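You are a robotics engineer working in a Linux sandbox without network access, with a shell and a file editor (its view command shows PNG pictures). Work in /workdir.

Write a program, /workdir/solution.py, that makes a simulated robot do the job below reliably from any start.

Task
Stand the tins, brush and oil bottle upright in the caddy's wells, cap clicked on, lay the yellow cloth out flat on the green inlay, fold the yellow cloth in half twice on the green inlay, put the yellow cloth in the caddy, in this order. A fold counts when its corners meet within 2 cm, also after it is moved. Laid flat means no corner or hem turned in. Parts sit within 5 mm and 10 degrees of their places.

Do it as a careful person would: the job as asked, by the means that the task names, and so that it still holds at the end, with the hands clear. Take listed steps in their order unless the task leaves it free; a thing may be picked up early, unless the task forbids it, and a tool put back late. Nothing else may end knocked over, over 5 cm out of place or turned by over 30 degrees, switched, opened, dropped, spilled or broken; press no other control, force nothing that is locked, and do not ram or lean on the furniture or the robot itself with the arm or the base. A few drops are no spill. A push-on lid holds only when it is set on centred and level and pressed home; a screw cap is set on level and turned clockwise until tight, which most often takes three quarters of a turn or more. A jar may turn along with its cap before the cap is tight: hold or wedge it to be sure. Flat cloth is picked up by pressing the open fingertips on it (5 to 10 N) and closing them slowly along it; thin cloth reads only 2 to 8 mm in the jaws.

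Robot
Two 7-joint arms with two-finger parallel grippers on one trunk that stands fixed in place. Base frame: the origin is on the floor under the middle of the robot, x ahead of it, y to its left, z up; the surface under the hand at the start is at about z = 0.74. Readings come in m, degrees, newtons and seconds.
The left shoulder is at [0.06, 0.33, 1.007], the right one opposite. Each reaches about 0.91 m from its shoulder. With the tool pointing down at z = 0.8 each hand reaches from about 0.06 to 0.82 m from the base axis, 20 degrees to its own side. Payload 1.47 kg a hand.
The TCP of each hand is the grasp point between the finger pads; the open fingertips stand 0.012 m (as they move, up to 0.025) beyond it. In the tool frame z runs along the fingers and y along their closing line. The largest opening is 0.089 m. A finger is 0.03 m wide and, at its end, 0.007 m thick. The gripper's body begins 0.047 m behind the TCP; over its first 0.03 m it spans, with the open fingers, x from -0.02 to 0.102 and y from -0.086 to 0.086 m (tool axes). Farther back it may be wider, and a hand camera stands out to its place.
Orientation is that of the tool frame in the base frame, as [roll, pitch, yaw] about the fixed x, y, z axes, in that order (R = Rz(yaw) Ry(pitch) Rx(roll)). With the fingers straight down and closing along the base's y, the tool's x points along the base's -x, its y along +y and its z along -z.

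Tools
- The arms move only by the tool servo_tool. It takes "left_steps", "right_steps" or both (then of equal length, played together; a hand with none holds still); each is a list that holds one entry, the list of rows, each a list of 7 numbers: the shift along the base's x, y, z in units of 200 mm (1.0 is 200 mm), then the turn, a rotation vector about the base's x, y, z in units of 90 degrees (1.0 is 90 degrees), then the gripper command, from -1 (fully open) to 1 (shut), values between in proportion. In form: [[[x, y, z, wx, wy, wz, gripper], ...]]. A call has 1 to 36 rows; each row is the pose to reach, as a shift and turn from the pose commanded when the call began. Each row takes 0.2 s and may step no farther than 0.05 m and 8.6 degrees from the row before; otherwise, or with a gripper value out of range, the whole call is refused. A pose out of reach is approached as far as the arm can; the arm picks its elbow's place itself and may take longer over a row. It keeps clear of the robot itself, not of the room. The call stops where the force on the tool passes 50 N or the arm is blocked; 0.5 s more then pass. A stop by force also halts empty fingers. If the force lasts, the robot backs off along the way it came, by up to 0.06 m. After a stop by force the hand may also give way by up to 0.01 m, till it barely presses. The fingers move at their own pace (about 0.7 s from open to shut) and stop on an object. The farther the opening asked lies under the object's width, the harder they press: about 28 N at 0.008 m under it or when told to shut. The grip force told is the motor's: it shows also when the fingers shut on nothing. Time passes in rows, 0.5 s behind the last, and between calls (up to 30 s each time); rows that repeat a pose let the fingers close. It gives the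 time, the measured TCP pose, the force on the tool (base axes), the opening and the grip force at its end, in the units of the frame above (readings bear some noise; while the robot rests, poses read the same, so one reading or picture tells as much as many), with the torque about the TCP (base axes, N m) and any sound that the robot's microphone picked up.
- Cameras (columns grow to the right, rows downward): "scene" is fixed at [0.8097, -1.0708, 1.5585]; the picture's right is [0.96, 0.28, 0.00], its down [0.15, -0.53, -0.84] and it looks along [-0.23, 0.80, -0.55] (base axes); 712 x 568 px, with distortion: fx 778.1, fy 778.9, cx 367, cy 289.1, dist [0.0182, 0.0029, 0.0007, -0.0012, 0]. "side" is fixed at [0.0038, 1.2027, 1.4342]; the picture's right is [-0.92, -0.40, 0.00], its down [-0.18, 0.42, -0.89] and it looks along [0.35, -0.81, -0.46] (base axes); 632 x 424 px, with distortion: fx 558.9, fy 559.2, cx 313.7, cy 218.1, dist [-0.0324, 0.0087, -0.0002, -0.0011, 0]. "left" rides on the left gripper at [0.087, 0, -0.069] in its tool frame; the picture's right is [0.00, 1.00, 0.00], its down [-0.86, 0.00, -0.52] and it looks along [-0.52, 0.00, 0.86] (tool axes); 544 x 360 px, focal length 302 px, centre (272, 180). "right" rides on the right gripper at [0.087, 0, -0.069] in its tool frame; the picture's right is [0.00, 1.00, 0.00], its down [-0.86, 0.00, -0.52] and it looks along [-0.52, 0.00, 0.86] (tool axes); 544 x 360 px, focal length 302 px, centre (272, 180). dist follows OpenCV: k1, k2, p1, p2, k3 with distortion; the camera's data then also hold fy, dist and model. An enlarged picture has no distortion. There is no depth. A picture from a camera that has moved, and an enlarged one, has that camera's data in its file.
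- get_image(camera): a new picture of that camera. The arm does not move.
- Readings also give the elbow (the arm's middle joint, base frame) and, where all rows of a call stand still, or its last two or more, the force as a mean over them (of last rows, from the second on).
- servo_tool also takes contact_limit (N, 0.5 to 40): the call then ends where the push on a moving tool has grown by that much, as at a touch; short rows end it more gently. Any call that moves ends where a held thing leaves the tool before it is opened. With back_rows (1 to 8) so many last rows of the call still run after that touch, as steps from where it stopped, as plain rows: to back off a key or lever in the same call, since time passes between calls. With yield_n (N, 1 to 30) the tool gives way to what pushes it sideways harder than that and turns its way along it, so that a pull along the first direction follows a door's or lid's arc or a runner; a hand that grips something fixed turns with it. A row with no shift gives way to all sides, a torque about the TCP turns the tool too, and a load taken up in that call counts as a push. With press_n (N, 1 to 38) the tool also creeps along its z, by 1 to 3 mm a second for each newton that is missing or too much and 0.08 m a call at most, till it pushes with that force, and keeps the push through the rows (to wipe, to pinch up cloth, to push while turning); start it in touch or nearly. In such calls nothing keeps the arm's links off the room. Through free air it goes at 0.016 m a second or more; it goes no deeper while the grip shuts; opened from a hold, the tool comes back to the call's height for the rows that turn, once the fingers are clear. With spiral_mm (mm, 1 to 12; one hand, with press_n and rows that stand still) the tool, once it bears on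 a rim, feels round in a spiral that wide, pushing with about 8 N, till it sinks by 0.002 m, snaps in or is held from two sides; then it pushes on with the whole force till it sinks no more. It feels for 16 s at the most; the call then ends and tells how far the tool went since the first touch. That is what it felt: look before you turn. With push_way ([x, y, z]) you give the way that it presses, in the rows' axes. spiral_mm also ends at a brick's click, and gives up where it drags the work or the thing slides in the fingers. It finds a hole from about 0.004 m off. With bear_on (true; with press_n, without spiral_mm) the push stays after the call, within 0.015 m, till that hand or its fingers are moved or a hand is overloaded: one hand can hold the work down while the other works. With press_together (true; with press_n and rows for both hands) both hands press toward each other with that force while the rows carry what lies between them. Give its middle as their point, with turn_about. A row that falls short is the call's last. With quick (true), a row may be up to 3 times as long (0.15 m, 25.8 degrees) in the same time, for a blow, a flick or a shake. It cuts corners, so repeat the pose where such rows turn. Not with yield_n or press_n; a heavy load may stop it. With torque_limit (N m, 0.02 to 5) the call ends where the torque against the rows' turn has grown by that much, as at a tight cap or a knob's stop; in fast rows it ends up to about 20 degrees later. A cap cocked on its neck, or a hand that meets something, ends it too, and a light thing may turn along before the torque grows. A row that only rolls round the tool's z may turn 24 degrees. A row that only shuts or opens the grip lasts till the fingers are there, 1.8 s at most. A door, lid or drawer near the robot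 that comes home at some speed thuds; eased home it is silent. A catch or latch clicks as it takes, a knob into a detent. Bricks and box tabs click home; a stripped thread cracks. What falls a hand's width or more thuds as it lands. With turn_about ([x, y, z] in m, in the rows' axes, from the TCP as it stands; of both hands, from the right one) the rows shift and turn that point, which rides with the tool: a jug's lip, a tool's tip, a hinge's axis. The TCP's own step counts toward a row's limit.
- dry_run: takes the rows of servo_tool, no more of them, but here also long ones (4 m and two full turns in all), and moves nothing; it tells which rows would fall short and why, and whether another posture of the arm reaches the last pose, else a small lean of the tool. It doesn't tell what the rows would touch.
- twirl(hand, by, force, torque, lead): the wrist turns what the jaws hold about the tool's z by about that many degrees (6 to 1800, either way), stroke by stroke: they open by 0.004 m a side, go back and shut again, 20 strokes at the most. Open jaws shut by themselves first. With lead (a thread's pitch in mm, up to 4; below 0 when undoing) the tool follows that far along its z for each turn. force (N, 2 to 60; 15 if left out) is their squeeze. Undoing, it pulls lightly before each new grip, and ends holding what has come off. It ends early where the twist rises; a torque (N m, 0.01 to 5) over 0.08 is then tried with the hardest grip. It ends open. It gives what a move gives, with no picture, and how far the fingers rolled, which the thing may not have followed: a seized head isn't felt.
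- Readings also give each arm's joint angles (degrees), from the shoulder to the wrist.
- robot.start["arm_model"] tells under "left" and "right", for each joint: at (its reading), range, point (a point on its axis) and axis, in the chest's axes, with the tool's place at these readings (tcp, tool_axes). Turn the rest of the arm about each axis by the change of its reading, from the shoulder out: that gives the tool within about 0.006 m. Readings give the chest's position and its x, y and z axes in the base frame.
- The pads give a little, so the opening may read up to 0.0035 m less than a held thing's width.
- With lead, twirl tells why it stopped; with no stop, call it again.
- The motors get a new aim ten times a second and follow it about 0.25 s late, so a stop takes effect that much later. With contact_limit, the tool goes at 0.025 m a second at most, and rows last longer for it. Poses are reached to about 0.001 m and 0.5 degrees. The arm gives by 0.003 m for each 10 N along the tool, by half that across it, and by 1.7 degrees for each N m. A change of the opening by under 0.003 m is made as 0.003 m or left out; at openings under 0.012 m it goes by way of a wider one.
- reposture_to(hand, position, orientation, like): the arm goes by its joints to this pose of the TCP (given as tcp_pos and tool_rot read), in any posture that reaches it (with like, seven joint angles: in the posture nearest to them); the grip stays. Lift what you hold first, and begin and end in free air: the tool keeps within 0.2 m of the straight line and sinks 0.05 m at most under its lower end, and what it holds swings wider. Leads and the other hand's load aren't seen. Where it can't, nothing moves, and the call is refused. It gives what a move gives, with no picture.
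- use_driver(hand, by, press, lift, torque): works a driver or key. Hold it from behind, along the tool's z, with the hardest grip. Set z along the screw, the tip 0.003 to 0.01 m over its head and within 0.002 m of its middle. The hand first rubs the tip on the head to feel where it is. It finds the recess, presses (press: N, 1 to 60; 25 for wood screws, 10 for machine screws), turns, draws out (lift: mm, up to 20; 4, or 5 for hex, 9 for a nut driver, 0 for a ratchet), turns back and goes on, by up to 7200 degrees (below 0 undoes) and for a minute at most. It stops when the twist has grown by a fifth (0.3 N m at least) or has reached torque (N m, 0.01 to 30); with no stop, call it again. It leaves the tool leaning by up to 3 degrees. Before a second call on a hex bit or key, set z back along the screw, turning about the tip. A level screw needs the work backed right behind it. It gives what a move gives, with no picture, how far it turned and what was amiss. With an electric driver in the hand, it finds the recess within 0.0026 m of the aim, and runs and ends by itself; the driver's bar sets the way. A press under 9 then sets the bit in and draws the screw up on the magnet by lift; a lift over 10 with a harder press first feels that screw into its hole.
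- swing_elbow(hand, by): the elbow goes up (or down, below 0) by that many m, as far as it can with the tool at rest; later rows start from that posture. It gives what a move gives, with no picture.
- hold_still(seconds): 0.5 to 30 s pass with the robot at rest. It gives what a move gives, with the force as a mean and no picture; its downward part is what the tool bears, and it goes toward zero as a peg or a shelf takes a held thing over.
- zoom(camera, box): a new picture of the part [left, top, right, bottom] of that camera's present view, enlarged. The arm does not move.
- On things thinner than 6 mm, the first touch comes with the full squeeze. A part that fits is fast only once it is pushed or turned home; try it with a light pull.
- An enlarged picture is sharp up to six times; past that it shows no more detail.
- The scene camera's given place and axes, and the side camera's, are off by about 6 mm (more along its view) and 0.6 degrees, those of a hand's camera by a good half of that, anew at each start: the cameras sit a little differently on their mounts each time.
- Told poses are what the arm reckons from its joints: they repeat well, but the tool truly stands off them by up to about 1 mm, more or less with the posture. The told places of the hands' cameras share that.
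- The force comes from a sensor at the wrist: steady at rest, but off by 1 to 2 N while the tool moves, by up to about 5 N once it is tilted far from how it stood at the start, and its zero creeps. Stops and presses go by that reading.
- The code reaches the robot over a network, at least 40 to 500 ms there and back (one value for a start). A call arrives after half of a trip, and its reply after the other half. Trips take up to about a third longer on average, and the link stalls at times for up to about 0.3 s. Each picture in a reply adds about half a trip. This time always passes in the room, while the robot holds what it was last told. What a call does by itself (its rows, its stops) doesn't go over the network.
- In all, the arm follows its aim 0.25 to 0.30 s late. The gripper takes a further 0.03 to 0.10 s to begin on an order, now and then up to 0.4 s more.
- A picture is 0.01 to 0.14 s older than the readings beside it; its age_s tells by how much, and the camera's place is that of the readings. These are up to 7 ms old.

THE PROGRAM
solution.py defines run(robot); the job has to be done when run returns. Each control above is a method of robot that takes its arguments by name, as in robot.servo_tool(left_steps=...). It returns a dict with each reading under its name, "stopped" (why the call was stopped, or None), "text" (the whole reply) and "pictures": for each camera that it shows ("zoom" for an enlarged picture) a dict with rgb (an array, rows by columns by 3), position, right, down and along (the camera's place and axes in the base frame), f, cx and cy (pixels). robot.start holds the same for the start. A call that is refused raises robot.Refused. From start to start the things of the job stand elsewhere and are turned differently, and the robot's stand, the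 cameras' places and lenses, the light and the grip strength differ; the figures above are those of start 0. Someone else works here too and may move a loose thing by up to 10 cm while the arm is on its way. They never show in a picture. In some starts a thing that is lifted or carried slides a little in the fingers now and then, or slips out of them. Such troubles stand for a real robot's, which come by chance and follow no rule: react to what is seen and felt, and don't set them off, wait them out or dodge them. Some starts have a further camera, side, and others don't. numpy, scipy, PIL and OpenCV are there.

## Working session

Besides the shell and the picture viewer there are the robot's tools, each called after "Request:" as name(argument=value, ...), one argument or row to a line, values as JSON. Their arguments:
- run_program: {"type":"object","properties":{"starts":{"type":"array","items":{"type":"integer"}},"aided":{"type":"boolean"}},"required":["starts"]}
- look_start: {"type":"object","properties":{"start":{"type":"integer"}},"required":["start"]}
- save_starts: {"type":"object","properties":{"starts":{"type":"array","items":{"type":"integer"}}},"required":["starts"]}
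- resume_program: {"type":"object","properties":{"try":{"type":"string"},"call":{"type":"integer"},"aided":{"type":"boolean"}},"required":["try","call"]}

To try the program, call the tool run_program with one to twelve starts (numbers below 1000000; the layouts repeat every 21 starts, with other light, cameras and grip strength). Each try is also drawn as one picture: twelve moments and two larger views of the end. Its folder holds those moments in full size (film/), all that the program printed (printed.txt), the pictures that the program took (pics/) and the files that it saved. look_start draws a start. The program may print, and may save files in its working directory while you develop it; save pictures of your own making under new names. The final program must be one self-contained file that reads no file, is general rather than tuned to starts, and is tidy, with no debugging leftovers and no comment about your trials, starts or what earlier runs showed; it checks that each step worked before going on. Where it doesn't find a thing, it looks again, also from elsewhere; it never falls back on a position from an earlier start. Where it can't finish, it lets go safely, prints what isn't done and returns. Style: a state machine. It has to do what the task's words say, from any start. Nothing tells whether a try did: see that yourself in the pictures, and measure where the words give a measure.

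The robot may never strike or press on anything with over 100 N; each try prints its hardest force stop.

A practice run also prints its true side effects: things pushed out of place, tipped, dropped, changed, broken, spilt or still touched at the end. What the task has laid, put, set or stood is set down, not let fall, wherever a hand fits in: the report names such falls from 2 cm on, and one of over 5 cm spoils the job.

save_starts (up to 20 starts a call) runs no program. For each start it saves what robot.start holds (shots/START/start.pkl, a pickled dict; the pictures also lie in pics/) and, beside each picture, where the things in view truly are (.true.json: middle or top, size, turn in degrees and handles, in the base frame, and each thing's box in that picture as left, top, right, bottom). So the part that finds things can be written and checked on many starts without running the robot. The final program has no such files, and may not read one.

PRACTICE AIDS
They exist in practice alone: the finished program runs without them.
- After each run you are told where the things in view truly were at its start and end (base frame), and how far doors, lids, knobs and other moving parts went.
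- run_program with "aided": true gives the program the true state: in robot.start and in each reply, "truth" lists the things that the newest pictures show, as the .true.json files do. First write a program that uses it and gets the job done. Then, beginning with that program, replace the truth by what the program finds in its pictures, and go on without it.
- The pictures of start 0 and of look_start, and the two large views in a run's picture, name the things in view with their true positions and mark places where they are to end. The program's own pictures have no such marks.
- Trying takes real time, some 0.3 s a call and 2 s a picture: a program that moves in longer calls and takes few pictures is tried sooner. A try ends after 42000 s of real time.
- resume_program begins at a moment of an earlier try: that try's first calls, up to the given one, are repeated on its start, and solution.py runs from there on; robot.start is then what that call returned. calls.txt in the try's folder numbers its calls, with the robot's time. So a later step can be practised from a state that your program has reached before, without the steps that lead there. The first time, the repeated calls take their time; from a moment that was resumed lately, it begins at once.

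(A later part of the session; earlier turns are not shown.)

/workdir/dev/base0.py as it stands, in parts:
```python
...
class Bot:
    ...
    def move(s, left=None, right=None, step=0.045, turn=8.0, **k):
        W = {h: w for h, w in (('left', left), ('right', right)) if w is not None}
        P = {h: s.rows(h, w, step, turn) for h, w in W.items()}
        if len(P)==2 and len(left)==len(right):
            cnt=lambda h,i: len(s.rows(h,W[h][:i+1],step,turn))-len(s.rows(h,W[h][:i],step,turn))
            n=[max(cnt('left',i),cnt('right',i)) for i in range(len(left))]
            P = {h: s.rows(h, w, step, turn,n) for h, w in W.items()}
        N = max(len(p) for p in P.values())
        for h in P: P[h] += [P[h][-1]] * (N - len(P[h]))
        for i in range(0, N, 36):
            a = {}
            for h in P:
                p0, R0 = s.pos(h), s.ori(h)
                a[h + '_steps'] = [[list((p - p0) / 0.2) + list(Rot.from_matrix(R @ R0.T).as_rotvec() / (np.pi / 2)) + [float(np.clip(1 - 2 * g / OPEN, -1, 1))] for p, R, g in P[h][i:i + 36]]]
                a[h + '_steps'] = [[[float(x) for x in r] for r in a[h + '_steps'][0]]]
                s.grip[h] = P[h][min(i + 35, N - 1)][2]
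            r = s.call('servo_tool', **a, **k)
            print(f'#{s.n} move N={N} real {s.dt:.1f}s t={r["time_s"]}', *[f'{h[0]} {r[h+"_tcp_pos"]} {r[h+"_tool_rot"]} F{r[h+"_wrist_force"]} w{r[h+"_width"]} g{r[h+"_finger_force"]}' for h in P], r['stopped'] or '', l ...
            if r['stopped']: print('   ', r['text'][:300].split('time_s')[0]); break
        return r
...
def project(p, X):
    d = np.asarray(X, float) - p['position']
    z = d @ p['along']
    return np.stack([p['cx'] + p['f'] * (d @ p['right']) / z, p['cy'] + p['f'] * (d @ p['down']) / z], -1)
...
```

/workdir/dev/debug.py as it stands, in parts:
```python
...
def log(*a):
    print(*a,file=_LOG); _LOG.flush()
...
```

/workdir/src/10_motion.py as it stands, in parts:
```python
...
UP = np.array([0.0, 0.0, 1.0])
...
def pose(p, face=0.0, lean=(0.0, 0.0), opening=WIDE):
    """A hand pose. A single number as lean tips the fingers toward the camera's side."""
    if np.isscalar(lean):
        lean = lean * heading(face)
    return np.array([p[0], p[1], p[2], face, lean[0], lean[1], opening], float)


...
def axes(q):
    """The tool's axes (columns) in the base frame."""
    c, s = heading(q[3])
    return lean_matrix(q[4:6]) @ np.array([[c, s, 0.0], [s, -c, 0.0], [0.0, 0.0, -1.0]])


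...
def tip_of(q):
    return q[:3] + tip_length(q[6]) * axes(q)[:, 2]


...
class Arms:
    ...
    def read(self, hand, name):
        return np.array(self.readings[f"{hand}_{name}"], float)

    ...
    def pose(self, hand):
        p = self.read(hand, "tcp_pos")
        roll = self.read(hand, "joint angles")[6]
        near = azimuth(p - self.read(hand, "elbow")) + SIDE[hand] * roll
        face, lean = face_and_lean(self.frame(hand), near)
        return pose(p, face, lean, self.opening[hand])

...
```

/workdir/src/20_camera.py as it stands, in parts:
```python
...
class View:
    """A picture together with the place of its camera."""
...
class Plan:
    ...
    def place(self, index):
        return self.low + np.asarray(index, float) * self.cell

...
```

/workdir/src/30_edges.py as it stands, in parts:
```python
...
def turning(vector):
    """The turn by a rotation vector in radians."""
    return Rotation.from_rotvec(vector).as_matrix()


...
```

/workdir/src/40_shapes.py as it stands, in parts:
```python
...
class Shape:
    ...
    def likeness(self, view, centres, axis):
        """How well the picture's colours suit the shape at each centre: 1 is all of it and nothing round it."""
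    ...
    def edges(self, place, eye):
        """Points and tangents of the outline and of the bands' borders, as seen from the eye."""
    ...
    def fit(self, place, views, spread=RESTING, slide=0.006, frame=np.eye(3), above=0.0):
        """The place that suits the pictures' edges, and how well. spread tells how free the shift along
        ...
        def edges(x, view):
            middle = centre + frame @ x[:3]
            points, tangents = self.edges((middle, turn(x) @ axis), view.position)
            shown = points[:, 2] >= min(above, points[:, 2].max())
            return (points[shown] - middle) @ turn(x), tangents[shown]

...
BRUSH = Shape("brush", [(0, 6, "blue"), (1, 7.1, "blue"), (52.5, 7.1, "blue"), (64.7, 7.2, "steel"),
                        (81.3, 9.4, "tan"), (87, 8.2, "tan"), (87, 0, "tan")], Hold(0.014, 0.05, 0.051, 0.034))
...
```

View /tmp/a.png

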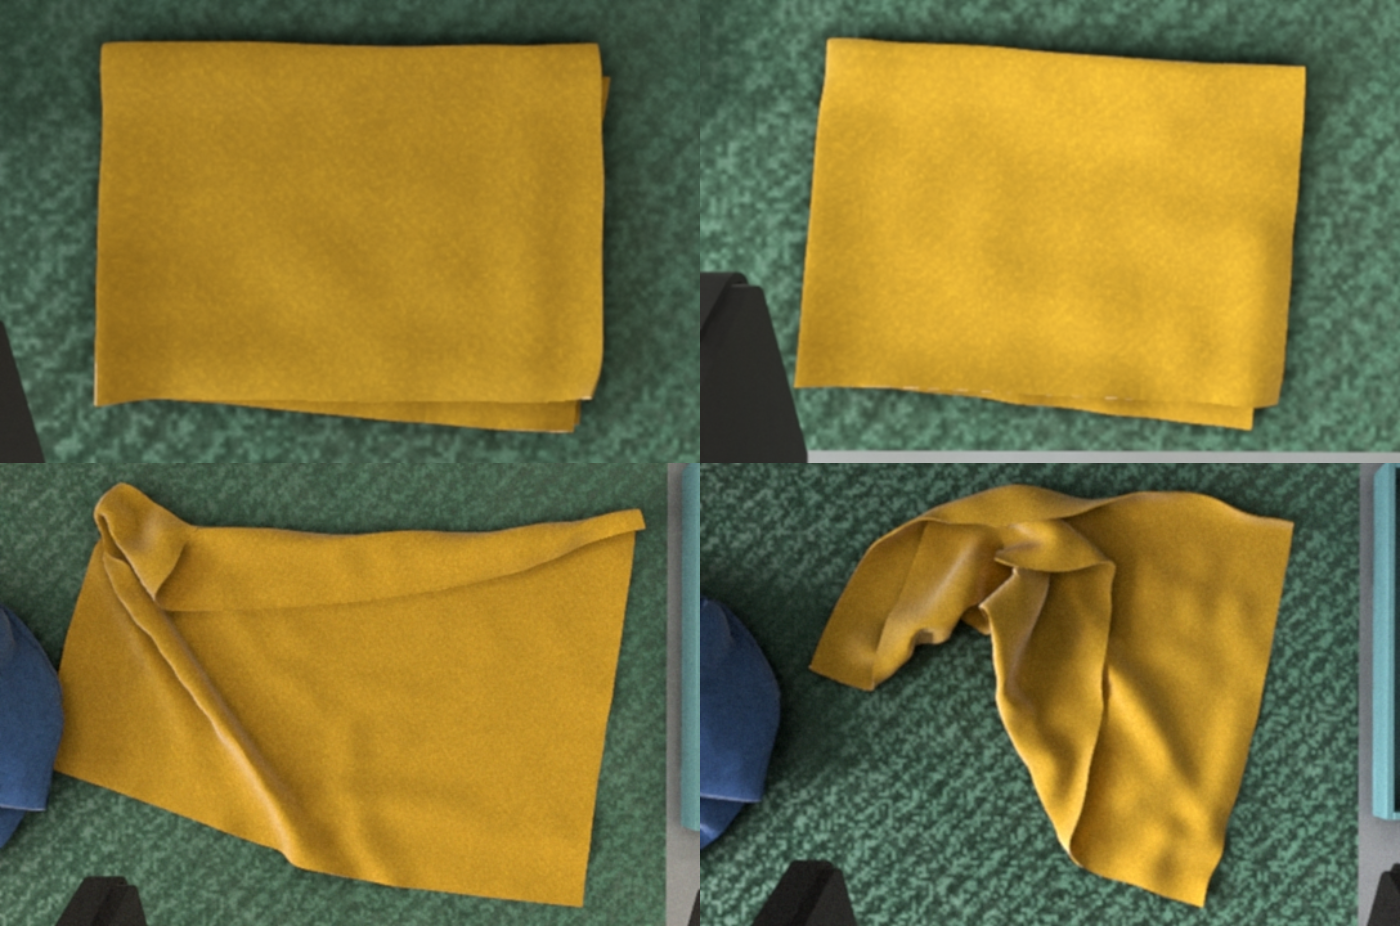

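```bash
cd /workdir; short(){ sed -E 's/ real[0-9]+//; s/np.float64//g; s/servo_tool/sv/; s/; the commanded pose.*//' | cut -c1-${1:-200}; }; awk '/===== locate_part brush/{f=1} f' runs/061_start8/log.txt | grep -v -E "get_image|zoom|dry_run" | head -62 | short 190
```

```text
===== locate_part brush 55
#56 sv t=90.1  n12 R[0.4007, 0.0485, 0.8742][0, 31, 0] F[0.1, -0.1, 0.0] w0.0888 g0.1
   locate brush [0.4393 0.0485 0.7481] [ 0.97 -0.23  0.03] 0.95 0.99
      vs truth [-1.7 -0.5  0.1] truth [0.441, 0.049, 0.748] -13.0 88
===== take_part brush 58
   route brush take [0.43, 0.051, 0.767, -13.458, 1.596, -0.382, 0.036] put [0.597, -0.178, 0.772, -90.0, -0.0, -1.641, 0.026] way z [0.804, 0.804] [-0.   -1.    0.03]
#60 sv t=102.2  n10 R[0.4289, 0.0509, 0.8001][-13, 2, 0] F[0.0, 0.6, 0.3] w0.0363 g0.1
   hover [-4.2  5.9  0. ] 1.4 0.49
#63 sv t=105.1 {'contact_limit': 5} n9 R[0.4257, 0.0566, 0.7666][-14, 2, -1] F[0.0, 0.2, 0.0] w0.0363 g0.1
#64 sv t=106.2  n2 R[0.4258, 0.0565, 0.7666][-14, 2, -1] F[0.0, 0.2, 0.0] w0.0067 g0.1
TROUBLE the jaws missed the brush
#65 sv t=107.5  n2 R[0.4252, 0.0564, 0.7669][-14, 2, 0] F[0.1, -0.2, 0.0] w0.0189 g0.0
#66 sv t=109.5  n6 R[0.4254, 0.0564, 0.8756][-14, 2, -1] F[-0.3, -0.2, -0.1] w0.0189 g0.0
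===== search_part brush 66
#67 sv t=113.6  n16 R[0.5228, -0.2973, 1.1158][45, 22, 22] F[0.6, 0.6, 0.1] w0.0888 g0.0
   caddy check [ 0.1 -0.3  0. ] -0.04 0.94
#69 sv t=116.6  n10 R[0.4314, -0.2, 1.115][0, 31, 0] F[0.1, 0.4, 0.3] w0.0888 g0.0
   survey 1 brush [((0.77), [0.456, 0.097, 0.748])]
   survey 1 oil bottle [((0.6), [0.391, -0.307, 0.782])]
   survey 1 bottle cap [((0.81), [0.406, -0.357, 0.749])]
===== locate_part brush 70
#71 sv t=120.5  n9 R[0.4177, 0.0971, 0.8751][0, 31, 0] F[0.5, -0.4, 0.3] w0.0888 g0.0
   locate brush [0.4568 0.0971 0.7481] [ 1.   -0.    0.03] 0.91 0.97
      vs truth [-1.2 -0.9  0.1] truth [0.458, 0.098, 0.748] 86.0 88
===== take_part brush 73
   route brush take [0.447, 0.097, 0.767, -0.282, 1.641, -0.008, 0.036] put [0.597, -0.178, 0.772, -90.0, -0.0, -1.641, 0.026] way z [0.805, 0.805] [-0.   -1.    0.03]
#75 sv t=131.5  n8 R[0.448, 0.0976, 0.7987][0, 2, 0] F[0.1, -0.1, -0.1] w0.0363 g0.0
   hover [-0.5  0.   0. ] 0.0 0.91
#78 sv t=134.2 {'contact_limit': 5} n8 R[0.4453, 0.0976, 0.7671][0, 2, 0] F[0.1, -0.2, 0.1] w0.0363 g0.0
#79 sv t=135.8  n2 R[0.4458, 0.0967, 0.767][0, 2, 0] F[-0.1, -0.1, -0.1] w0.0137 g27.9
===== carry_part brush 79
#80 sv t=140.3  n19 R[0.5984, -0.178, 0.8048][-90, 0, -1] F[-0.2, 0.1, 0.1] w0.0137 g2.4
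TROUBLE the brush has slipped out
#81 sv t=141.6  n2 R[0.5983, -0.1779, 0.8048][-90, 0, -2] F[-0.4, 0.1, -0.2] w0.026 g0.1
#82 sv t=143.0  n4 R[0.5978, -0.1785, 0.875][-90, 0, -2] F[-0.3, 0.1, -0.1] w0.026 g0.1
===== search_part brush 82
#83 sv t=147.6  n17 R[0.5451, -0.2622, 1.0456][6, 16, 15] F[0.2, 0.4, 0.1] w0.0712 g0.1
#84 sv t=149.7  n7 R[0.5224, -0.2969, 1.1155][45, 22, 22] F[0.6, 0.5, -0.4] w0.0863 g0.1
   caddy check [-0.3 -0.9 -0. ] -0.03 0.89
#86 sv t=152.6  n10 R[0.4312, -0.2002, 1.1151][0, 31, 0] F[0.1, 0.4, 0.0] w0.0863 g0.0
   UNWIND right [-129.    40.9  162.2  136.   -33.6   60.2   45.7]
#87 reposture_to t=157.3 {'hand': 'right', 'position': [0.4312, -0.2002, 1.1151], 'orientation': [179.9, -31.3, 0.0], 'like': [0.0, -15.0, 0.0, 115.0, 0.0, 60.2, 45.7]}
   UNWOUND right [ 23.1 -38.8   1.7 137.8 -14.4  53.   30.6]
   survey 1 brush [((0.84), [0.598, -0.189, 0.753])]
   survey 1 oil bottle [((0.6), [0.391, -0.307, 0.782])]
   survey 1 bottle cap [((0.79), [0.406, -0.358, 0.749])]
===== locate_part brush 88
#89 sv t=160.2  n6 R[0.5593, -0.1893, 0.8788][0, 31, 0] F[-0.1, 0.4, 0.0] w0.0863 g0.2
   locate brush [ 0.5983 -0.1884  0.7531] [-0.   -1.    0.03] 0.93 0.97
      vs truth [-0.7  0.6  0.1] truth [0.599, -0.189, 0.753] -3.0 88
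===== take_part brush 91
   route brush take [0.598, -0.201, 0.776, 89.734, 0.187, 40.359, 0.036] put [0.689, -0.296, 0.802, 105.0, 12.423, -46.364, 0.026] way z [0.821, 0.844] [0. 0. 1.]
#93 sv t=166.6  n18 R[0.5928, -0.1993, 0.8779][77, 5, 35] F[0.6, 0.1, 0.2] w0.0428 g0.1
#94 sv t=168.4  n6 R[0.5983, -0.1997, 0.8083][90, 0, 40] F[0.7, 0.3, 0.5] w0.0357 g0.1
   hover [ 0.3 -0.1  0. ] 0.1 0.94
#97 sv t=171.1 {'contact_limit': 5} n8 R[0.5982, -0.202, 0.7758][90, 0, 40] F[0.9, 0.3, 0.4] w0.0357 g0.0
#98 sv t=172.2  n2 R[0.5983, -0.2013, 0.7764][90, 0, 41] F[0.8, 0.2, 0.2] w0.0141 g21.7
===== carry_part brush 98
#99 sv t=177.2  n21 R[0.6901, -0.2959, 0.8438][105, 13, -47] F[-0.7, -0.3, 0.2] w0.0141 g21.5
   held [-1.3 -0.  -1.7] 0.4 0.13
      vs truth [-1.7  6.9  2.4] truth [0.698, -0.325, 0.828] -44.0 11
      vs truth [-1.8  7.3  4.5] truth [0.698, -0.325, 0.828] -44.0 11
```

```bash
cd /workdir; short(){ sed -E 's/ real[0-9]+//; s/np.float64//g; s/servo_tool/sv/; s/; the commanded pose.*//' | cut -c1-${1:-200}; }; awk '/^#99 /{f=1} f' runs/061_start8/log.txt | grep -v -E "get_image|zoom|dry_run" | sed -n 5,16p | short 210; echo; echo ==20; grep -B4 -A3 TROUBLE runs/061_start20/log.txt | grep -v -E "get_image|zoom|dry_run|=====" | short 210 | head -42
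```

```text
===== put_part brush 101
#102 sv t=178.5  n1 R[0.6881, -0.2955, 0.8436][105, 12, -46] F[-0.6, -0.2, -0.1] w0.0141 g21.5
#103 sv t=180.5 {'contact_limit': 4} n11 R[0.6891, -0.2964, 0.8265][105, 12, -46] F[-1.1, -0.3, 0.1] w0.0141 g21.9 | stopped in row 7 (right hand): the force on the tool changed by as much as was asked
   put short 24.7
#104 sv t=189.5 {'press_n': 8, 'push_way': [0, 0, -1], 'spiral_mm': 4} n2 R[0.6899, -0.2913, 0.8182][105, 12, -46] F[-0.9, -0.3, 0.3] w0.0053 g0.1 | the right tool went since the first touch: [-0.0001, 0.0038, 
#105 sv t=190.3  n1 R[0.689, -0.2917, 0.8184][105, 12, -46] F[-0.8, -0.3, 0.1] w0.0053 g0.1 | heard: thud, thud
#106 sv t=192.0 {'contact_limit': 4} n5 R[0.6901, -0.2911, 0.7998][105, 12, -46] F[-0.7, -0.3, 0.3] w0.0053 g0.0
   spiral short -2.0
TROUBLE the brush has slipped out
#107 sv t=193.3  n2 R[0.6901, -0.2911, 0.7998][105, 12, -46] F[-0.7, -0.4, 0.4] w0.0172 g0.1
#108 sv t=194.9  n5 R[0.6897, -0.291, 0.8875][105, 12, -46] F[-0.9, -0.3, 0.3] w0.0172 g0.0
===== search_part brush 108

==20
#43 sv t=78.5  n5 R[0.3157, -0.2854, 0.821][0, 0, 0] F[-0.1, -0.3, 0.1] w0.0603 g0.1
   hover [-3.   3.7  0. ] 0.0 0.04
TROUBLE the wax tin has moved
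#46 sv t=80.3  n2 R[0.3153, -0.2859, 0.8208][0, 0, 0] F[0.0, -0.3, -0.1] w0.0725 g0.1
#47 sv t=81.6  n3 R[0.3156, -0.285, 0.867][0, 0, 0] F[0.1, 0.1, -0.5] w0.0725 g0.1
--
#60 sv t=105.0 {'contact_limit': 5} n8 R[0.3573, -0.3668, 0.7901][15, 0, 0] F[-0.2, 0.1, 0.1] w0.0622 g0.2
#61 sv t=106.7  n2 R[0.3569, -0.3669, 0.7909][15, 0, 0] F[-0.5, -0.1, -0.4] w0.0385 g19.5
#62 sv t=109.1  n16 R[0.4473, -0.4433, 0.8255][15, 0, 0] F[-0.1, 0.1, -0.2] w0.0296 g0.1 | stopped in row 9 (right hand): the held thing left the tool
TROUBLE the right hand did not arrive (stopped in row 9 (right hand): the held thing left the tool
#63 sv t=110.4  n2 R[0.4473, -0.4433, 0.8255][15, 0, 0] F[-0.2, 0.0, 0.0] w0.0414 g0.0
#64 sv t=111.7  n3 R[0.4473, -0.4431, 0.8742][15, 0, 0] F[0.0, 0.3, 0.0] w0.0414 g0.0
--
#100 sv t=173.6  n1 R[0.6171, -0.2374, 0.804][0, -1, 0] F[-0.2, -0.1, -0.3] w0.0137 g17.9
#101 sv t=175.7 {'contact_limit': 4} n9 R[0.6171, -0.2366, 0.7848][0, -1, 0] F[0.0, -0.2, -0.6] w0.0137 g17.6 | stopped in row 7 (right hand): the force on the tool changed by as much as was asked
   put short 12.2
TROUBLE the brush does not go home
#102 sv t=178.1  n14 R[0.4708, -0.1017, 0.9151][-7, -2, 0] F[0.7, 0.1, -0.3] w0.0056 g0.0 | heard: thud stopped in row 10 (right hand): the held thing left the tool
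#103 sv t=181.9  n15 R[0.5227, -0.297, 1.1158][45, 22, 22] F[-1.5, 0.2, 0.6] w0.0888 g0.1
--
#133 sv t=228.5 {'contact_limit': 5} n15 R[0.3862, -0.3143, 0.7956][0, 0, 0] F[-0.1, -0.3, -0.2] w0.0507 g0.1
#134 sv t=230.6  n2 R[0.3848, -0.3138, 0.7949][0, 0, 0] F[-0.1, -0.2, 0.1] w0.03 g19.5
#135 sv t=232.5  n15 R[0.452, -0.3098, 0.8294][0, 0, 0] F[0.1, -0.6, -0.7] w0.0211 g0.1 | stopped in row 7 (right hand): the held thing left the tool
TROUBLE the right hand did not arrive (stopped in row 7 (right hand): the held thing left the tool
#136 sv t=233.8  n2 R[0.4519, -0.3097, 0.8293][0, 0, 0] F[-0.4, -0.3, -0.5] w0.0333 g0.0
#137 sv t=235.2  n3 R[0.4526, -0.3098, 0.8749][0, 0, 0] F[-0.1, -0.2, -0.2] w0.0333 g0.1
```

```bash
cd /workdir; ls runs/061_start8/pics | sort -n | grep png | tr '\n' ' ' | cut -c1-900; echo; grep -E "^#(9[6-9]|10[0-1]) |held|vs truth" runs/061_start20/log.txt | cut -c1-150 | sed -n 1,40p; cat src/30_edges.py; sed -n '/def rims/,/^POLISH/p' src/40_shapes.py
```

```text
000_left.png 000_right.png 000_scene.png 000_side.png 005_right.png 008_right.png 012_right.png 016_right.png 020_right.png 022_right.png 025_right.png 026_zoom.png 029_right.png 030_zoom.png 035_right.png 036_zoom.png 044_right.png 045_zoom.png 048_right.png 049_zoom.png 053_right.png 054_zoom.png 059_right.png 060_zoom.png 067_right.png 068_zoom.png 071_right.png 072_zoom.png 076_right.png 077_zoom.png 085_right.png 087_right.png 090_right.png 091_zoom.png 095_right.png 096_zoom.png 106_right.png 109_right.png 112_right.png 113_zoom.png 117_right.png 118_zoom.png 123_right.png 124_zoom.png 137_right.png 139_right.png 141_right.png 144_right.png 146_right.png 148_right.png 150_right.png 153_right.png 155_right.png 157_right.png 159_right.png 162_right.png 164_right.png 166_right.png 168_right.png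 171_right.png 173_right.png 175_right.png 177_right.png 179_right.png 182_right.png 184_rig

      vs truth [-0.2 -0.1 -0.4] truth [0.336, -0.2, 0.762] 108.0 0
   held [-0.6 -0.  -0.7] 0.0 0.93
      vs truth [ 0.3 -0.4 -0.1] truth [0.458, -0.367, 0.796] 107.0 0
      vs truth [-0.3 -0.4  0.7] truth [0.458, -0.367, 0.796] 107.0 0
      vs truth [-1.4  0.4 -0.3] truth [0.459, -0.368, 0.767] 107.0 0
      vs truth [-1.1  0.5  0.1] truth [0.317, -0.286, 0.762] -179.0 0
      vs truth [-0.9  1.   0.1] truth [0.358, -0.368, 0.762] -168.0 0
#62 servo_tool t=109.1 real2  n16 R[0.4473, -0.4433, 0.8255][15, 0, 0] F[-0.1, 0.1, -0.2] w0.0296 g0.1 | stopped in row 9 (right hand): the held thing
TROUBLE the right hand did not arrive (stopped in row 9 (right hand): the held thing left the tool; the commanded pose is now the measured one)
      vs truth [-0.5  1.1  0.1] truth [0.392, -0.395, 0.762] -167.0 0
   held [-0.5 -0.  -0.5] 0.1 0.46
      vs truth [-0.6 -0.8 -0.4] truth [0.528, -0.368, 0.798] -166.0 0
      vs truth [-1.1 -0.8  0.1] truth [0.528, -0.368, 0.798] -166.0 0
      vs truth [-0.8  0.2  0.2] truth [0.527, -0.367, 0.767] -166.0 0
      vs truth [-35.2   5.7  -0. ] truth [0.469, -0.08, 0.748] -9.0 88
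#96 servo_tool t=168.9 real2  n2 R[0.4447, -0.0757, 0.7676][-9, -1, 0] F[0.9, 0.5, 2.4] w0.0137 g17.7
#97 servo_tool t=172.2 real4  n13 R[0.6172, -0.2375, 0.8038][0, -2, 0] F[-0.2, 0.1, -0.4] w0.0137 g17.7
#98 get_image t=None real1 {'camera': 'right'}
#99 zoom t=None real1 {'camera': 'right', 'box': [82, 107, 464, 360]}
   held [ 1.5 -0.   2.6] 0.8 0.45
      vs truth [-34.8  -0.5   0.2] truth [0.642, -0.237, 0.784] -1.0 88
      vs truth [-33.4  -0.5  -2.5] truth [0.642, -0.237, 0.784] -1.0 88
#100 servo_tool t=173.6 real1  n1 R[0.6171, -0.2374, 0.804][0, -1, 0] F[-0.2, -0.1, -0.3] w0.0137 g17.9
#101 servo_tool t=175.7 real3 {'contact_limit': 4} n9 R[0.6171, -0.2366, 0.7848][0, -1, 0] F[0.0, -0.2, -0.6] w0.0137 g17.6 | stopped in row 7 (right 
#102 servo_tool t=178.1 real3  n14 R[0.4708, -0.1017, 0.9151][-7, -2, 0] F[0.7, 0.1, -0.3] w0.0056 g0.0 | heard: thud stopped in row 10 (right hand): 
      vs truth [-1.3  1.8 -0. ] truth [0.631, -0.177, 0.753] 139.0 88
   held [-1.  0.  0.] 0.4 0.85
      vs truth [-0.   0.4  1.3] truth [0.646, -0.367, 0.829] 135.0 1
      vs truth [-0.5  0.9  0.6] truth [0.646, -0.367, 0.829] 135.0 1
      vs truth [-1.1  0.2 -0.9] truth [0.645, -0.367, 0.789] 135.0 1
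      vs truth [-1.1  0.1 -0.6] truth [0.387, -0.314, 0.782] -77.0 0
#135 servo_tool t=232.5 real2  n15 R[0.452, -0.3098, 0.8294][0, 0, 0] F[0.1, -0.6, -0.7] w0.0211 g0.1 | stopped in row 7 (right hand): the held thing 
TROUBLE the right hand did not arrive (stopped in row 7 (right hand): the held thing left the tool; the commanded pose is now the measured one)
      vs truth [-1.1  0.2 -0.6] truth [0.386, -0.314, 0.782] -70.0 0
   held [-0.5  0.  -0.2] 0.1 0.84
      vs truth [-1.4  0.7 -0.6] truth [0.591, -0.367, 0.816] -70.0 0
      vs truth [-1.9  0.7 -0.4] truth [0.591, -0.367, 0.816] -70.0 0
      vs truth [-1.8  0.1 -0.5] truth [0.591, -0.368, 0.787] -70.0 0
      vs truth [-1.2  0.5 -0.4] truth [0.307, -0.386, 0.749] 92.0 90
   held [ 0.2  0.  -0.3] 0.0 1.0


# ----------------------------------------------------------------------------
# Fitting a model's edges to pictures
# ----------------------------------------------------------------------------

def edge_slopes(view, pixels, normals):
    """How steeply the colour changes along the normals at the pixels (any number of them a row)."""
    ends = [cv2.remap(view.tones, *np.moveaxis((pixels + s * normals[:, None]).astype(np.float32), -1, 0),
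                      cv2.INTER_CUBIC, borderMode=cv2.BORDER_REPLICATE) for s in (-1, 1)]
    return np.linalg.norm(ends[1] - ends[0], axis=2)


def match_edges(view, points, tangents, slide, reach):
    """Slides the model over the picture by up to `slide` metres, then seeks each point's edge within `reach`.
    Returns the edges' pixels, their normals (in metres a pixel) and their weights."""
    u = view.project(points)
    t = view.project(points + 1e-3 * tangents) - u
    normals = np.stack([-t[:, 1], t[:, 0]], 1) / (np.linalg.norm(t, axis=1, keepdims=True) + 1e-9)
    metre = view.focal[0] / np.median(np.linalg.norm(points - view.position, axis=1))
    seen = view.sees(points)
    if slide:
        steps = np.arange(0, slide * metre + 1, max(slide * metre / 16, 1.0))
        steps = np.concatenate([-steps[:0:-1], steps])
        shifts = np.stack(np.meshgrid(steps, steps), -1).reshape(-1, 2)
        slopes = edge_slopes(view, u[:, None] + shifts, normals * max(steps[1] - steps[0], 1))
        u = u + shifts[np.argmax(np.sqrt(slopes[seen]).sum(0))]
    span = max(reach * metre, 1.5)
    offsets = np.arange(-np.ceil(span + 1), np.ceil(span + 1) + 0.1, 0.5)
    slopes = edge_slopes(view, u[:, None] + offsets[:, None] * normals[:, None], normals)
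    best = np.clip(np.argmax(slopes * np.exp(-0.5 * (offsets / span) ** 2), 1), 1, len(offsets) - 2)
    a, b, c = (slopes[np.arange(len(u)), best + k] for k in (-1, 0, 1))
    found = offsets[best] + 0.5 * np.clip(0.5 * (a - c) / np.minimum(a - 2 * b + c, -1e-6), -1, 1)
    return u + found[:, None] * normals, normals / metre, seen * np.clip((b - 0.02) / 0.08, 0, 1)


def fit_edges(views, edges, carry, spread, slide):
    """Finds the parameters, each of about its spread, that bring a model's edges onto the pictures' edges.
    edges(x, view) gives points and tangents, carry(x, view, points) takes points to where x has them.
    Returns the parameters and the share of the points in view that met an edge."""
    spread = np.array(spread, float)
    x = np.zeros(len(spread))
    for slide, reach in ((slide, 0.002), (slide / 3, 0.002), (0, 0.0015), (0, 0.001)):
        matches = []
        for view in views:
            points, tangents = edges(x, view)
            matches.append((view, points, *match_edges(view, carry(x, view, points), tangents, slide, reach)))
        weights = np.concatenate([m[4] for m in matches])

        def errors(y):
            return np.concatenate([((view.project(carry(y, view, points)) - pixels) * normals).sum(1)
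                                   for view, points, pixels, normals, _ in matches])

        for scale in (max(slide, reach), reach / 2, reach / 3):
            e = errors(x)
            slope = np.stack([errors(x + d) - e for d in np.eye(len(x)) * 1e-5], 1) / 1e-5
            weighted = slope.T * weights / (1 + (e / scale) ** 2) / 0.003 ** 2
            x = x - np.linalg.solve(weighted @ slope + np.diag(spread ** -2), weighted @ e + x / spread ** 2)
    pixel = np.concatenate([np.linalg.norm(m[3], axis=1) for m in matches])
    met = (np.abs(errors(x)) < np.maximum(0.0005, 0.7 * pixel)) & (weights > 0.3)
    return x, met.sum() / max(sum(view.sees(carry(x, view, points)).sum() for view, points, *_ in matches), 25)


def turning(vector):
    """The turn by a rotation vector in radians."""
    return Rotation.from_rotvec(vector).as_matrix()


def ring(centre, radius, count):
    a = np.linspace(0, 2 * np.pi, count, endpoint=False)
    out = np.stack([np.cos(a), np.sin(a), 0 * a], 1)
    return np.array(centre) + radius * out, np.cross(UP, out)


def line(a, b, count):
    return np.linspace(a, b, count), np.tile(unit(np.subtract(b, a)), (count, 1))
    def rims(self, place):
        """Points round the shape's widest cylinder."""
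        points = np.vstack([ring(s * self.length * UP, self.radius, 12)[0] for s in (-0.5, -0.17, 0.17, 0.5)])
        return place[0] + points @ frame_about(place[1]).T

    def edges(self, place, eye):
        """Points and tangents of the outline and of the bands' borders, as seen from the eye."""
        centre, axis = place
        height = (eye - centre) @ axis
        toward = eye - centre - height * axis + 1e-6 * np.cross(axis, [0.3, 0.5, 0.7])
        off, toward = norm(toward), unit(toward)
        aside = np.cross(axis, toward)
        points, tangents = [], []
        stretches = self.stretches()
        for (_, (s, r), before, colour), (_, _, after, next_colour) in zip(stretches, stretches[1:]):
            a = np.linspace(0, 2 * np.pi, int(r * 2400) + 8, endpoint=False)
            facing = [n[0] * (height - s) + n[1] * (off * np.cos(a) - r) > 0 for n in (before, after)]
            convex = before[0] * after[1] - before[1] * after[0] < 0
            a = a[(convex & (facing[0] != facing[1])) | ((colour != next_colour) & facing[0] & facing[1])]
            out = np.outer(np.cos(a), toward) + np.outer(np.sin(a), aside)
            points.append(centre + s * axis + r * out)
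            tangents.append(np.cross(axis, out))
        for (s0, r0), (s1, r1), n, _ in stretches:
            cosine = (n[1] * r0 - n[0] * (height - s0)) / (n[1] * off + 1e-12)
            if abs(cosine) < 0.95 and s1 - s0 > 0.003:
                for sign in (-1, 1):
                    out = cosine * toward + sign * np.sqrt(1 - cosine ** 2) * aside
                    p, t = line(s0 * axis + r0 * out, s1 * axis + r1 * out, int((s1 - s0) * 450) + 3)
                    points.append(centre + p[1:-1])
                    tangents.append(t[1:-1])
        return np.vstack(points), np.vstack(tangents)

    def fit(self, place, views, spread=RESTING, slide=0.006, frame=np.eye(3), above=0.0):
        """The place that suits the pictures' edges, and how well. spread tells how free the shift along
        and the turn about the frame's axes are; what lies under the height `above` is hidden."""
        centre, axis = place

        def turn(x):
            return turning(frame @ x[3:])

        def edges(x, view):
            middle = centre + frame @ x[:3]
            points, tangents = self.edges((middle, turn(x) @ axis), view.position)
            shown = points[:, 2] >= min(above, points[:, 2].max())
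            return (points[shown] - middle) @ turn(x), tangents[shown]

        x, share = fit_edges(views, edges, lambda x, _, p: centre + frame @ x[:3] + p @ turn(x).T, spread, slide)
        return (centre + frame @ x[:3], turn(x) @ axis), share


POLISH = Shape("polish tin", [(0, 24, "grey"), (5, 24, "grey"), (30.4, 24, "cream"), (33.5, 24.2, "grey"),
```

```bash
cd /workdir; grep -n -E "locate brush|survey.*brush|hover" runs/061_start20/log.txt | sed -n 1,12p | cut -c1-120; ls runs/061_start20/pics | sort -n | grep png | sed -n 25,45p | tr '\n' ' '
```

```text
26:   survey 1 brush [(np.float64(0.69), [0.467, -0.08, 0.748])]
41:   hover [-0.5  0.2  0. ] 0.0 0.88
79:   hover [-3.   3.7  0. ] 0.0 0.04
90:   survey 1 brush [(np.float64(0.69), [0.467, -0.08, 0.748])]
106:   hover [-0.5 -0.2  0. ] 0.0 0.81
121:   survey 1 brush [(np.float64(0.68), [0.467, -0.08, 0.748])]
136:   hover [-0.3 -0.8  0. ] 0.0 0.8
164:   locate brush [ 0.4338 -0.0743  0.748 ] [-0.99  0.15  0.03] 0.76 0.53
172:   hover [ 2.1 -0.   0. ] 0.5 0.68
194:   survey 1 brush [(np.float64(0.79), [0.629, -0.175, 0.753])]
201:   locate brush [ 0.6297 -0.1752  0.753 ] [ 0.75 -0.66  0.03] 0.92 0.91
209:   hover [-0.4  0.   0. ] 0.1 0.79
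067_right.png 068_zoom.png 072_right.png 073_zoom.png 081_right.png 084_right.png 087_right.png 088_zoom.png 092_right.png 093_zoom.png 098_right.png 099_zoom.png 106_right.png 107_zoom.png 109_right.png 110_zoom.png 114_right.png 115_zoom.png 120_right.png 121_zoom.png 127_right.png 
```

```bash
cd /workdir; python3 - <<'E'
import cv2,numpy as np
f=['061_start20/pics/087_right','061_start20/pics/088_zoom','061_start8/pics/123_right','061_start8/pics/124_zoom']
o=[cv2.imread('runs/'+x+'.png') for x in f]
cv2.imwrite('/tmp/a.png',np.vstack([np.hstack(o[:2]),np.hstack(o[2:])]))
E
```

```text
(no output)
```

View /tmp/a.png

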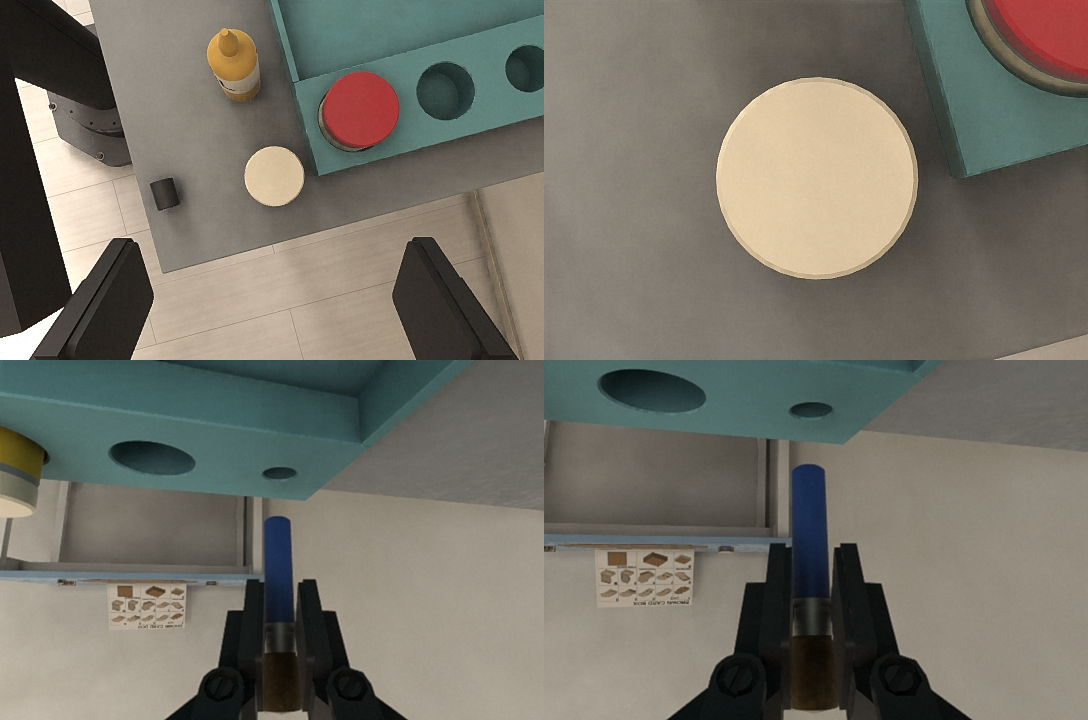

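```bash
cd /workdir; cat runs/061_start8/pics/124_zoom.json | tr -d '\n ' | cut -c1-500; echo; sed -n 2,14p runs/061_start8/log.txt | grep caddy; sed -n '/def likeness/,/def rims/p' src/40_shapes.py; sed -n 140,209p src/20_camera.py; grep -c . runs/061_start20/calls.txt; sed -n 86,93p runs/061_start20/calls.txt | cut -c1-140
```

```text
{"position":[0.6607,-0.19,0.8266],"right":[0.9659,0.2586,0.004],"down":[0.0444,-0.1809,0.9825],"along":[0.2548,-0.9489,-0.1862],"f":378.5,"cx":257.6,"cy":134.2,"age_s":0.115}

   caddy [ 0.59721875 -0.22047461  0.76573742] -0.07819390755296418 0.9643835616438357 [-0.00391057 -0.00166653 -0.00275369  0.00354822  0.00300614  0.00069569]
    def likeness(self, view, centres, axis):
        """How well the picture's colours suit the shape at each centre: 1 is all of it and nothing round it."""
        points, normals, areas, colours = self.skin
        frame = frame_about(axis)
        facing = normals @ frame.T @ unit(view.position - centres.mean(0))
        beside = points + 0.004 * normals
        rim = ((np.abs(facing) < 0.3)
               & ((np.linalg.norm(beside[:, :2], axis=1) > self.radius) | (np.abs(beside[:, 2]) > self.length / 2)))
        known = np.isin(colours, list(view.colours))
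        score = np.zeros(len(centres))
        for offsets, weights, sign in ((points, areas * np.maximum(facing - 0.2, 0), 1), (beside, areas * rim, -0.8)):
            total = (weights * known).sum() + 0.6 * (weights * ~known).sum() + 1e-12
            for colour in set(colours[known & (weights > 0)]):
                chosen = (colours == colour) & (weights > 0)
                values = view.sample(view.colours[colour], centres[:, None] + offsets[chosen] @ frame.T)
                score += sign * values @ weights[chosen] / total
        return score

    def half_height(self, axis):
        return self.length / 2 if standing(axis) else self.lying_height

    def distance(self, place, points):
        """From each point to the cylinders that enclose the shape's stretches."""
        along = (points - place[0]) @ place[1]
        off = np.linalg.norm(points - place[0] - along[..., None] * place[1], axis=-1)
        along, off = along[..., None], off[..., None]
        return beyond(np.stack([np.maximum(self.heights[:-1] - along, along - self.heights[1:]),
                                off - np.maximum(self.radii[:-1], self.radii[1:])], -1)).min(-1)

    def rims(self, place):

    def view(self, camera, picture):
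        tool = moved(self.arms.pose(camera), opening=self.arms.width(camera)) if camera in HANDS else None
        return View(picture, tool, self.correction.get(camera), self.grey.get(camera))

    def look(self, camera):
        return self.view(camera, self.arms.call("get_image", camera=camera)["pictures"][camera])

    def zoom(self, camera, whole, points):
        """An enlarged picture of the part of the view `whole` that holds the points."""
        height, width = whole.rgb.shape[:2]
        u = whole.project(points)
        size = np.clip(max(np.ptp(u[:, 0]) / width, np.ptp(u[:, 1]) / height), 1 / 6, 1)
        half = size * np.array([width, height]) / 2
        middle = np.clip((u.min(0) + u.max(0)) / 2, half, np.array([width, height]) - half)
        box = [int(round(v)) for v in (*(middle - half), *(middle + half))]
        return self.view(camera, self.arms.call("zoom", camera=camera, box=box)["pictures"]["zoom"])


def viewing(target, distance, face=0.0, slant=0.0, opening=WIDE):
    """The hand pose whose camera looks at the target; with no slant it looks straight down,
    with a positive one it stands off to the camera's side of the hand."""
    q = pose((0, 0, 0), face, 31.1 - slant, opening)
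    frame = axes(q)
    along = frame @ np.array([-0.517, 0.0, 0.856])
    q[:3] = np.asarray(target, float) - distance * along - frame @ CAMERA_MOUNT
    return q


def shares(rgb, blur=0.8):
    """Each colour's share of a pixel's brightness, and that brightness."""
    image = cv2.GaussianBlur(rgb.astype(np.float32), (0, 0), blur) if blur else rgb.astype(np.float32)
    total = image.sum(-1) + 6
    return image[..., 0] / total, image[..., 1] / total, image[..., 2] / total, total / 3


def ramp(x, low, high):
    return np.clip((x - low) / (high - low), 0, 1)


def usual_grey(rgb):
    """The middle colour of a picture's paler, nearly colourless pixels."""
    r, g, b, light = shares(rgb)
    tint = np.abs(r - g) + np.abs(b - g) + (light < np.percentile(light, 30))
    return np.maximum(np.median(rgb[tint <= np.percentile(tint, 25)], axis=0), 1.0)


def pieces(mask, least=1):
    """The connected pieces of a mask, largest first."""
    count, labels, stats, _ = cv2.connectedComponentsWithStats(mask.astype(np.uint8))
    order = sorted(range(1, count), key=lambda k: -stats[k, cv2.CC_STAT_AREA])
    return [labels == k for k in order[:12] if stats[k, cv2.CC_STAT_AREA] >= least]


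def disc(radius):
    return cv2.getStructuringElement(cv2.MORPH_ELLIPSE, (2 * radius + 1, 2 * radius + 1))


def opened(mask, radius):
    return cv2.morphologyEx(mask.astype(np.uint8), cv2.MORPH_OPEN, disc(radius)) > 0


def closed(mask, radius):
    return cv2.morphologyEx(mask.astype(np.uint8), cv2.MORPH_CLOSE, disc(radius)) > 0


def outline(mask):
    """The outer border of a mask as (row, column) points."""
    borders, _ = cv2.findContours(mask.astype(np.uint8), cv2.RETR_EXTERNAL, cv2.CHAIN_APPROX_NONE)
    return max(borders, key=len)[:, 0, ::-1].astype(float)
1413
86 148.4 s get_image
87 148.7 s zoom
88 151.9 s servo_tool
89 152.0 s get_image
90 152.4 s zoom
91 161.3 s dry_run
92 164.4 s servo_tool
93 164.5 s get_image
```

```bash
cd /workdir; cat > dev/ld.py <<'E'
import glob,json,re,sys,pickle,time
exec(''.join(open(f).read() for f in sorted(glob.glob('/workdir/src/*.py')))); log=lambda *a:None
def calls(run):
    return {int(l.split()[0][1:]):l for l in open(f'/workdir/runs/{run}/log.txt') if l.startswith('#')}
def picname(run,n):
    "picture of my call number n (get_image / zoom)"
    C=calls(run); k=sum(1 for i,l in C.items() if i<=n and l.split()[1] in('get_image','zoom'))
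    F=[f for f in sorted(glob.glob(f'/workdir/runs/{run}/pics/*.png'),key=lambda f:int(f.split('/')[-1].split('_')[0])) if not f.split('/')[-1].startswith('000')]
    return F,k
def load(f,tool=None,corr=None,grey=None):
    d=json.load(open(f[:-4]+'.json')); d['rgb']=cv2.imread(f)[...,::-1]; return View(d,tool,corr,grey)
E
cat > /tmp/t.py <<'E'
exec(open('/workdir/dev/ld.py').read())
corr=np.array([-0.00391057,-0.00166653,-0.00275369,0.00354822,0.00300614,0.00069569])
q=pose((0.6901,-0.2959,0.8438),105,(13,-47),0.0141)
V=load('/workdir/runs/061_start8/pics/124_zoom.png',q,corr)
fr=axes(q); truth=np.array([0.698,-0.325,0.828]); place=(truth+np.array([-1.7,6.9,2.4])/1000,UP)
res=[];t=time.time()
for tilt in range(-30,31,6):
    for sl in (-0.005,0,0.005):
        R=turning(np.radians(tilt)*fr[:,1]); tip=tip_of(q)-0.012*fr[:,2]
        p=(tip+R@(place[0]+sl*place[1]-tip),R@place[1])
        s,sh=BRUSH.fit(p,[V],(0.004,0.0002,0.006,0.002,0.12,0.002),0.004,fr)
        res.append((sh,tilt,sl,np.round((s[0]-truth)*1000,1),np.round(np.degrees(np.arccos(s[1][2])),1),round(float(BRUSH.likeness(V,s[0][None],s[1])[0]),2)))
for r in sorted(res,key=lambda r:-r[0])[:8]: print(r)
print(time.time()-t)
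im=V.rgb[...,::-1].copy(); im=cv2.resize(im,None,fx=2,fy=2); im=np.clip(im*2.0,0,255).astype(np.uint8)
r=max(res,key=lambda r:r[0])
for pl,col in ((place,(0,0,255)),):
    for u in V.project(BRUSH.edges(pl,V.position)[0]): cv2.circle(im,tuple((u*2+0.5).astype(int)),1,col,-1)
im[cv2.resize(V.clear,None,fx=2,fy=2)<0.5]//=3
cv2.imwrite('/tmp/a.png',im[150:,300:800])
E
python3 /tmp/t.py
```

```text
(np.float64(0.3617021276595745), 6, -0.005, array([-2.1,  8.5, -2.3]), np.float64(5.0), 0.34)
(np.float64(0.2857142857142857), 0, -0.005, array([-2. ,  7.9, -2.5]), np.float64(1.4), 0.35)
(np.float64(0.24489795918367346), 18, 0, array([-2.1,  8.4, -2.3]), np.float64(18.1), 0.44)
(np.float64(0.24324324324324326), -18, -0.005, array([-1. ,  4. ,  0.7]), np.float64(17.7), 0.48)
(np.float64(0.2222222222222222), 30, 0.005, array([-2.2,  9. , -1.4]), np.float64(29.4), 0.35)
(np.float64(0.21212121212121213), -30, -0.005, array([-0.7,  2.9,  3.4]), np.float64(30.5), 0.46)
(np.float64(0.21052631578947367), 12, 0.005, array([-1.8,  7.3,  5.5]), np.float64(12.0), 0.41)
(np.float64(0.2), 30, 0, array([-2.8, 10.9, -1.4]), np.float64(30.4), 0.34)
0.7708618640899658
```

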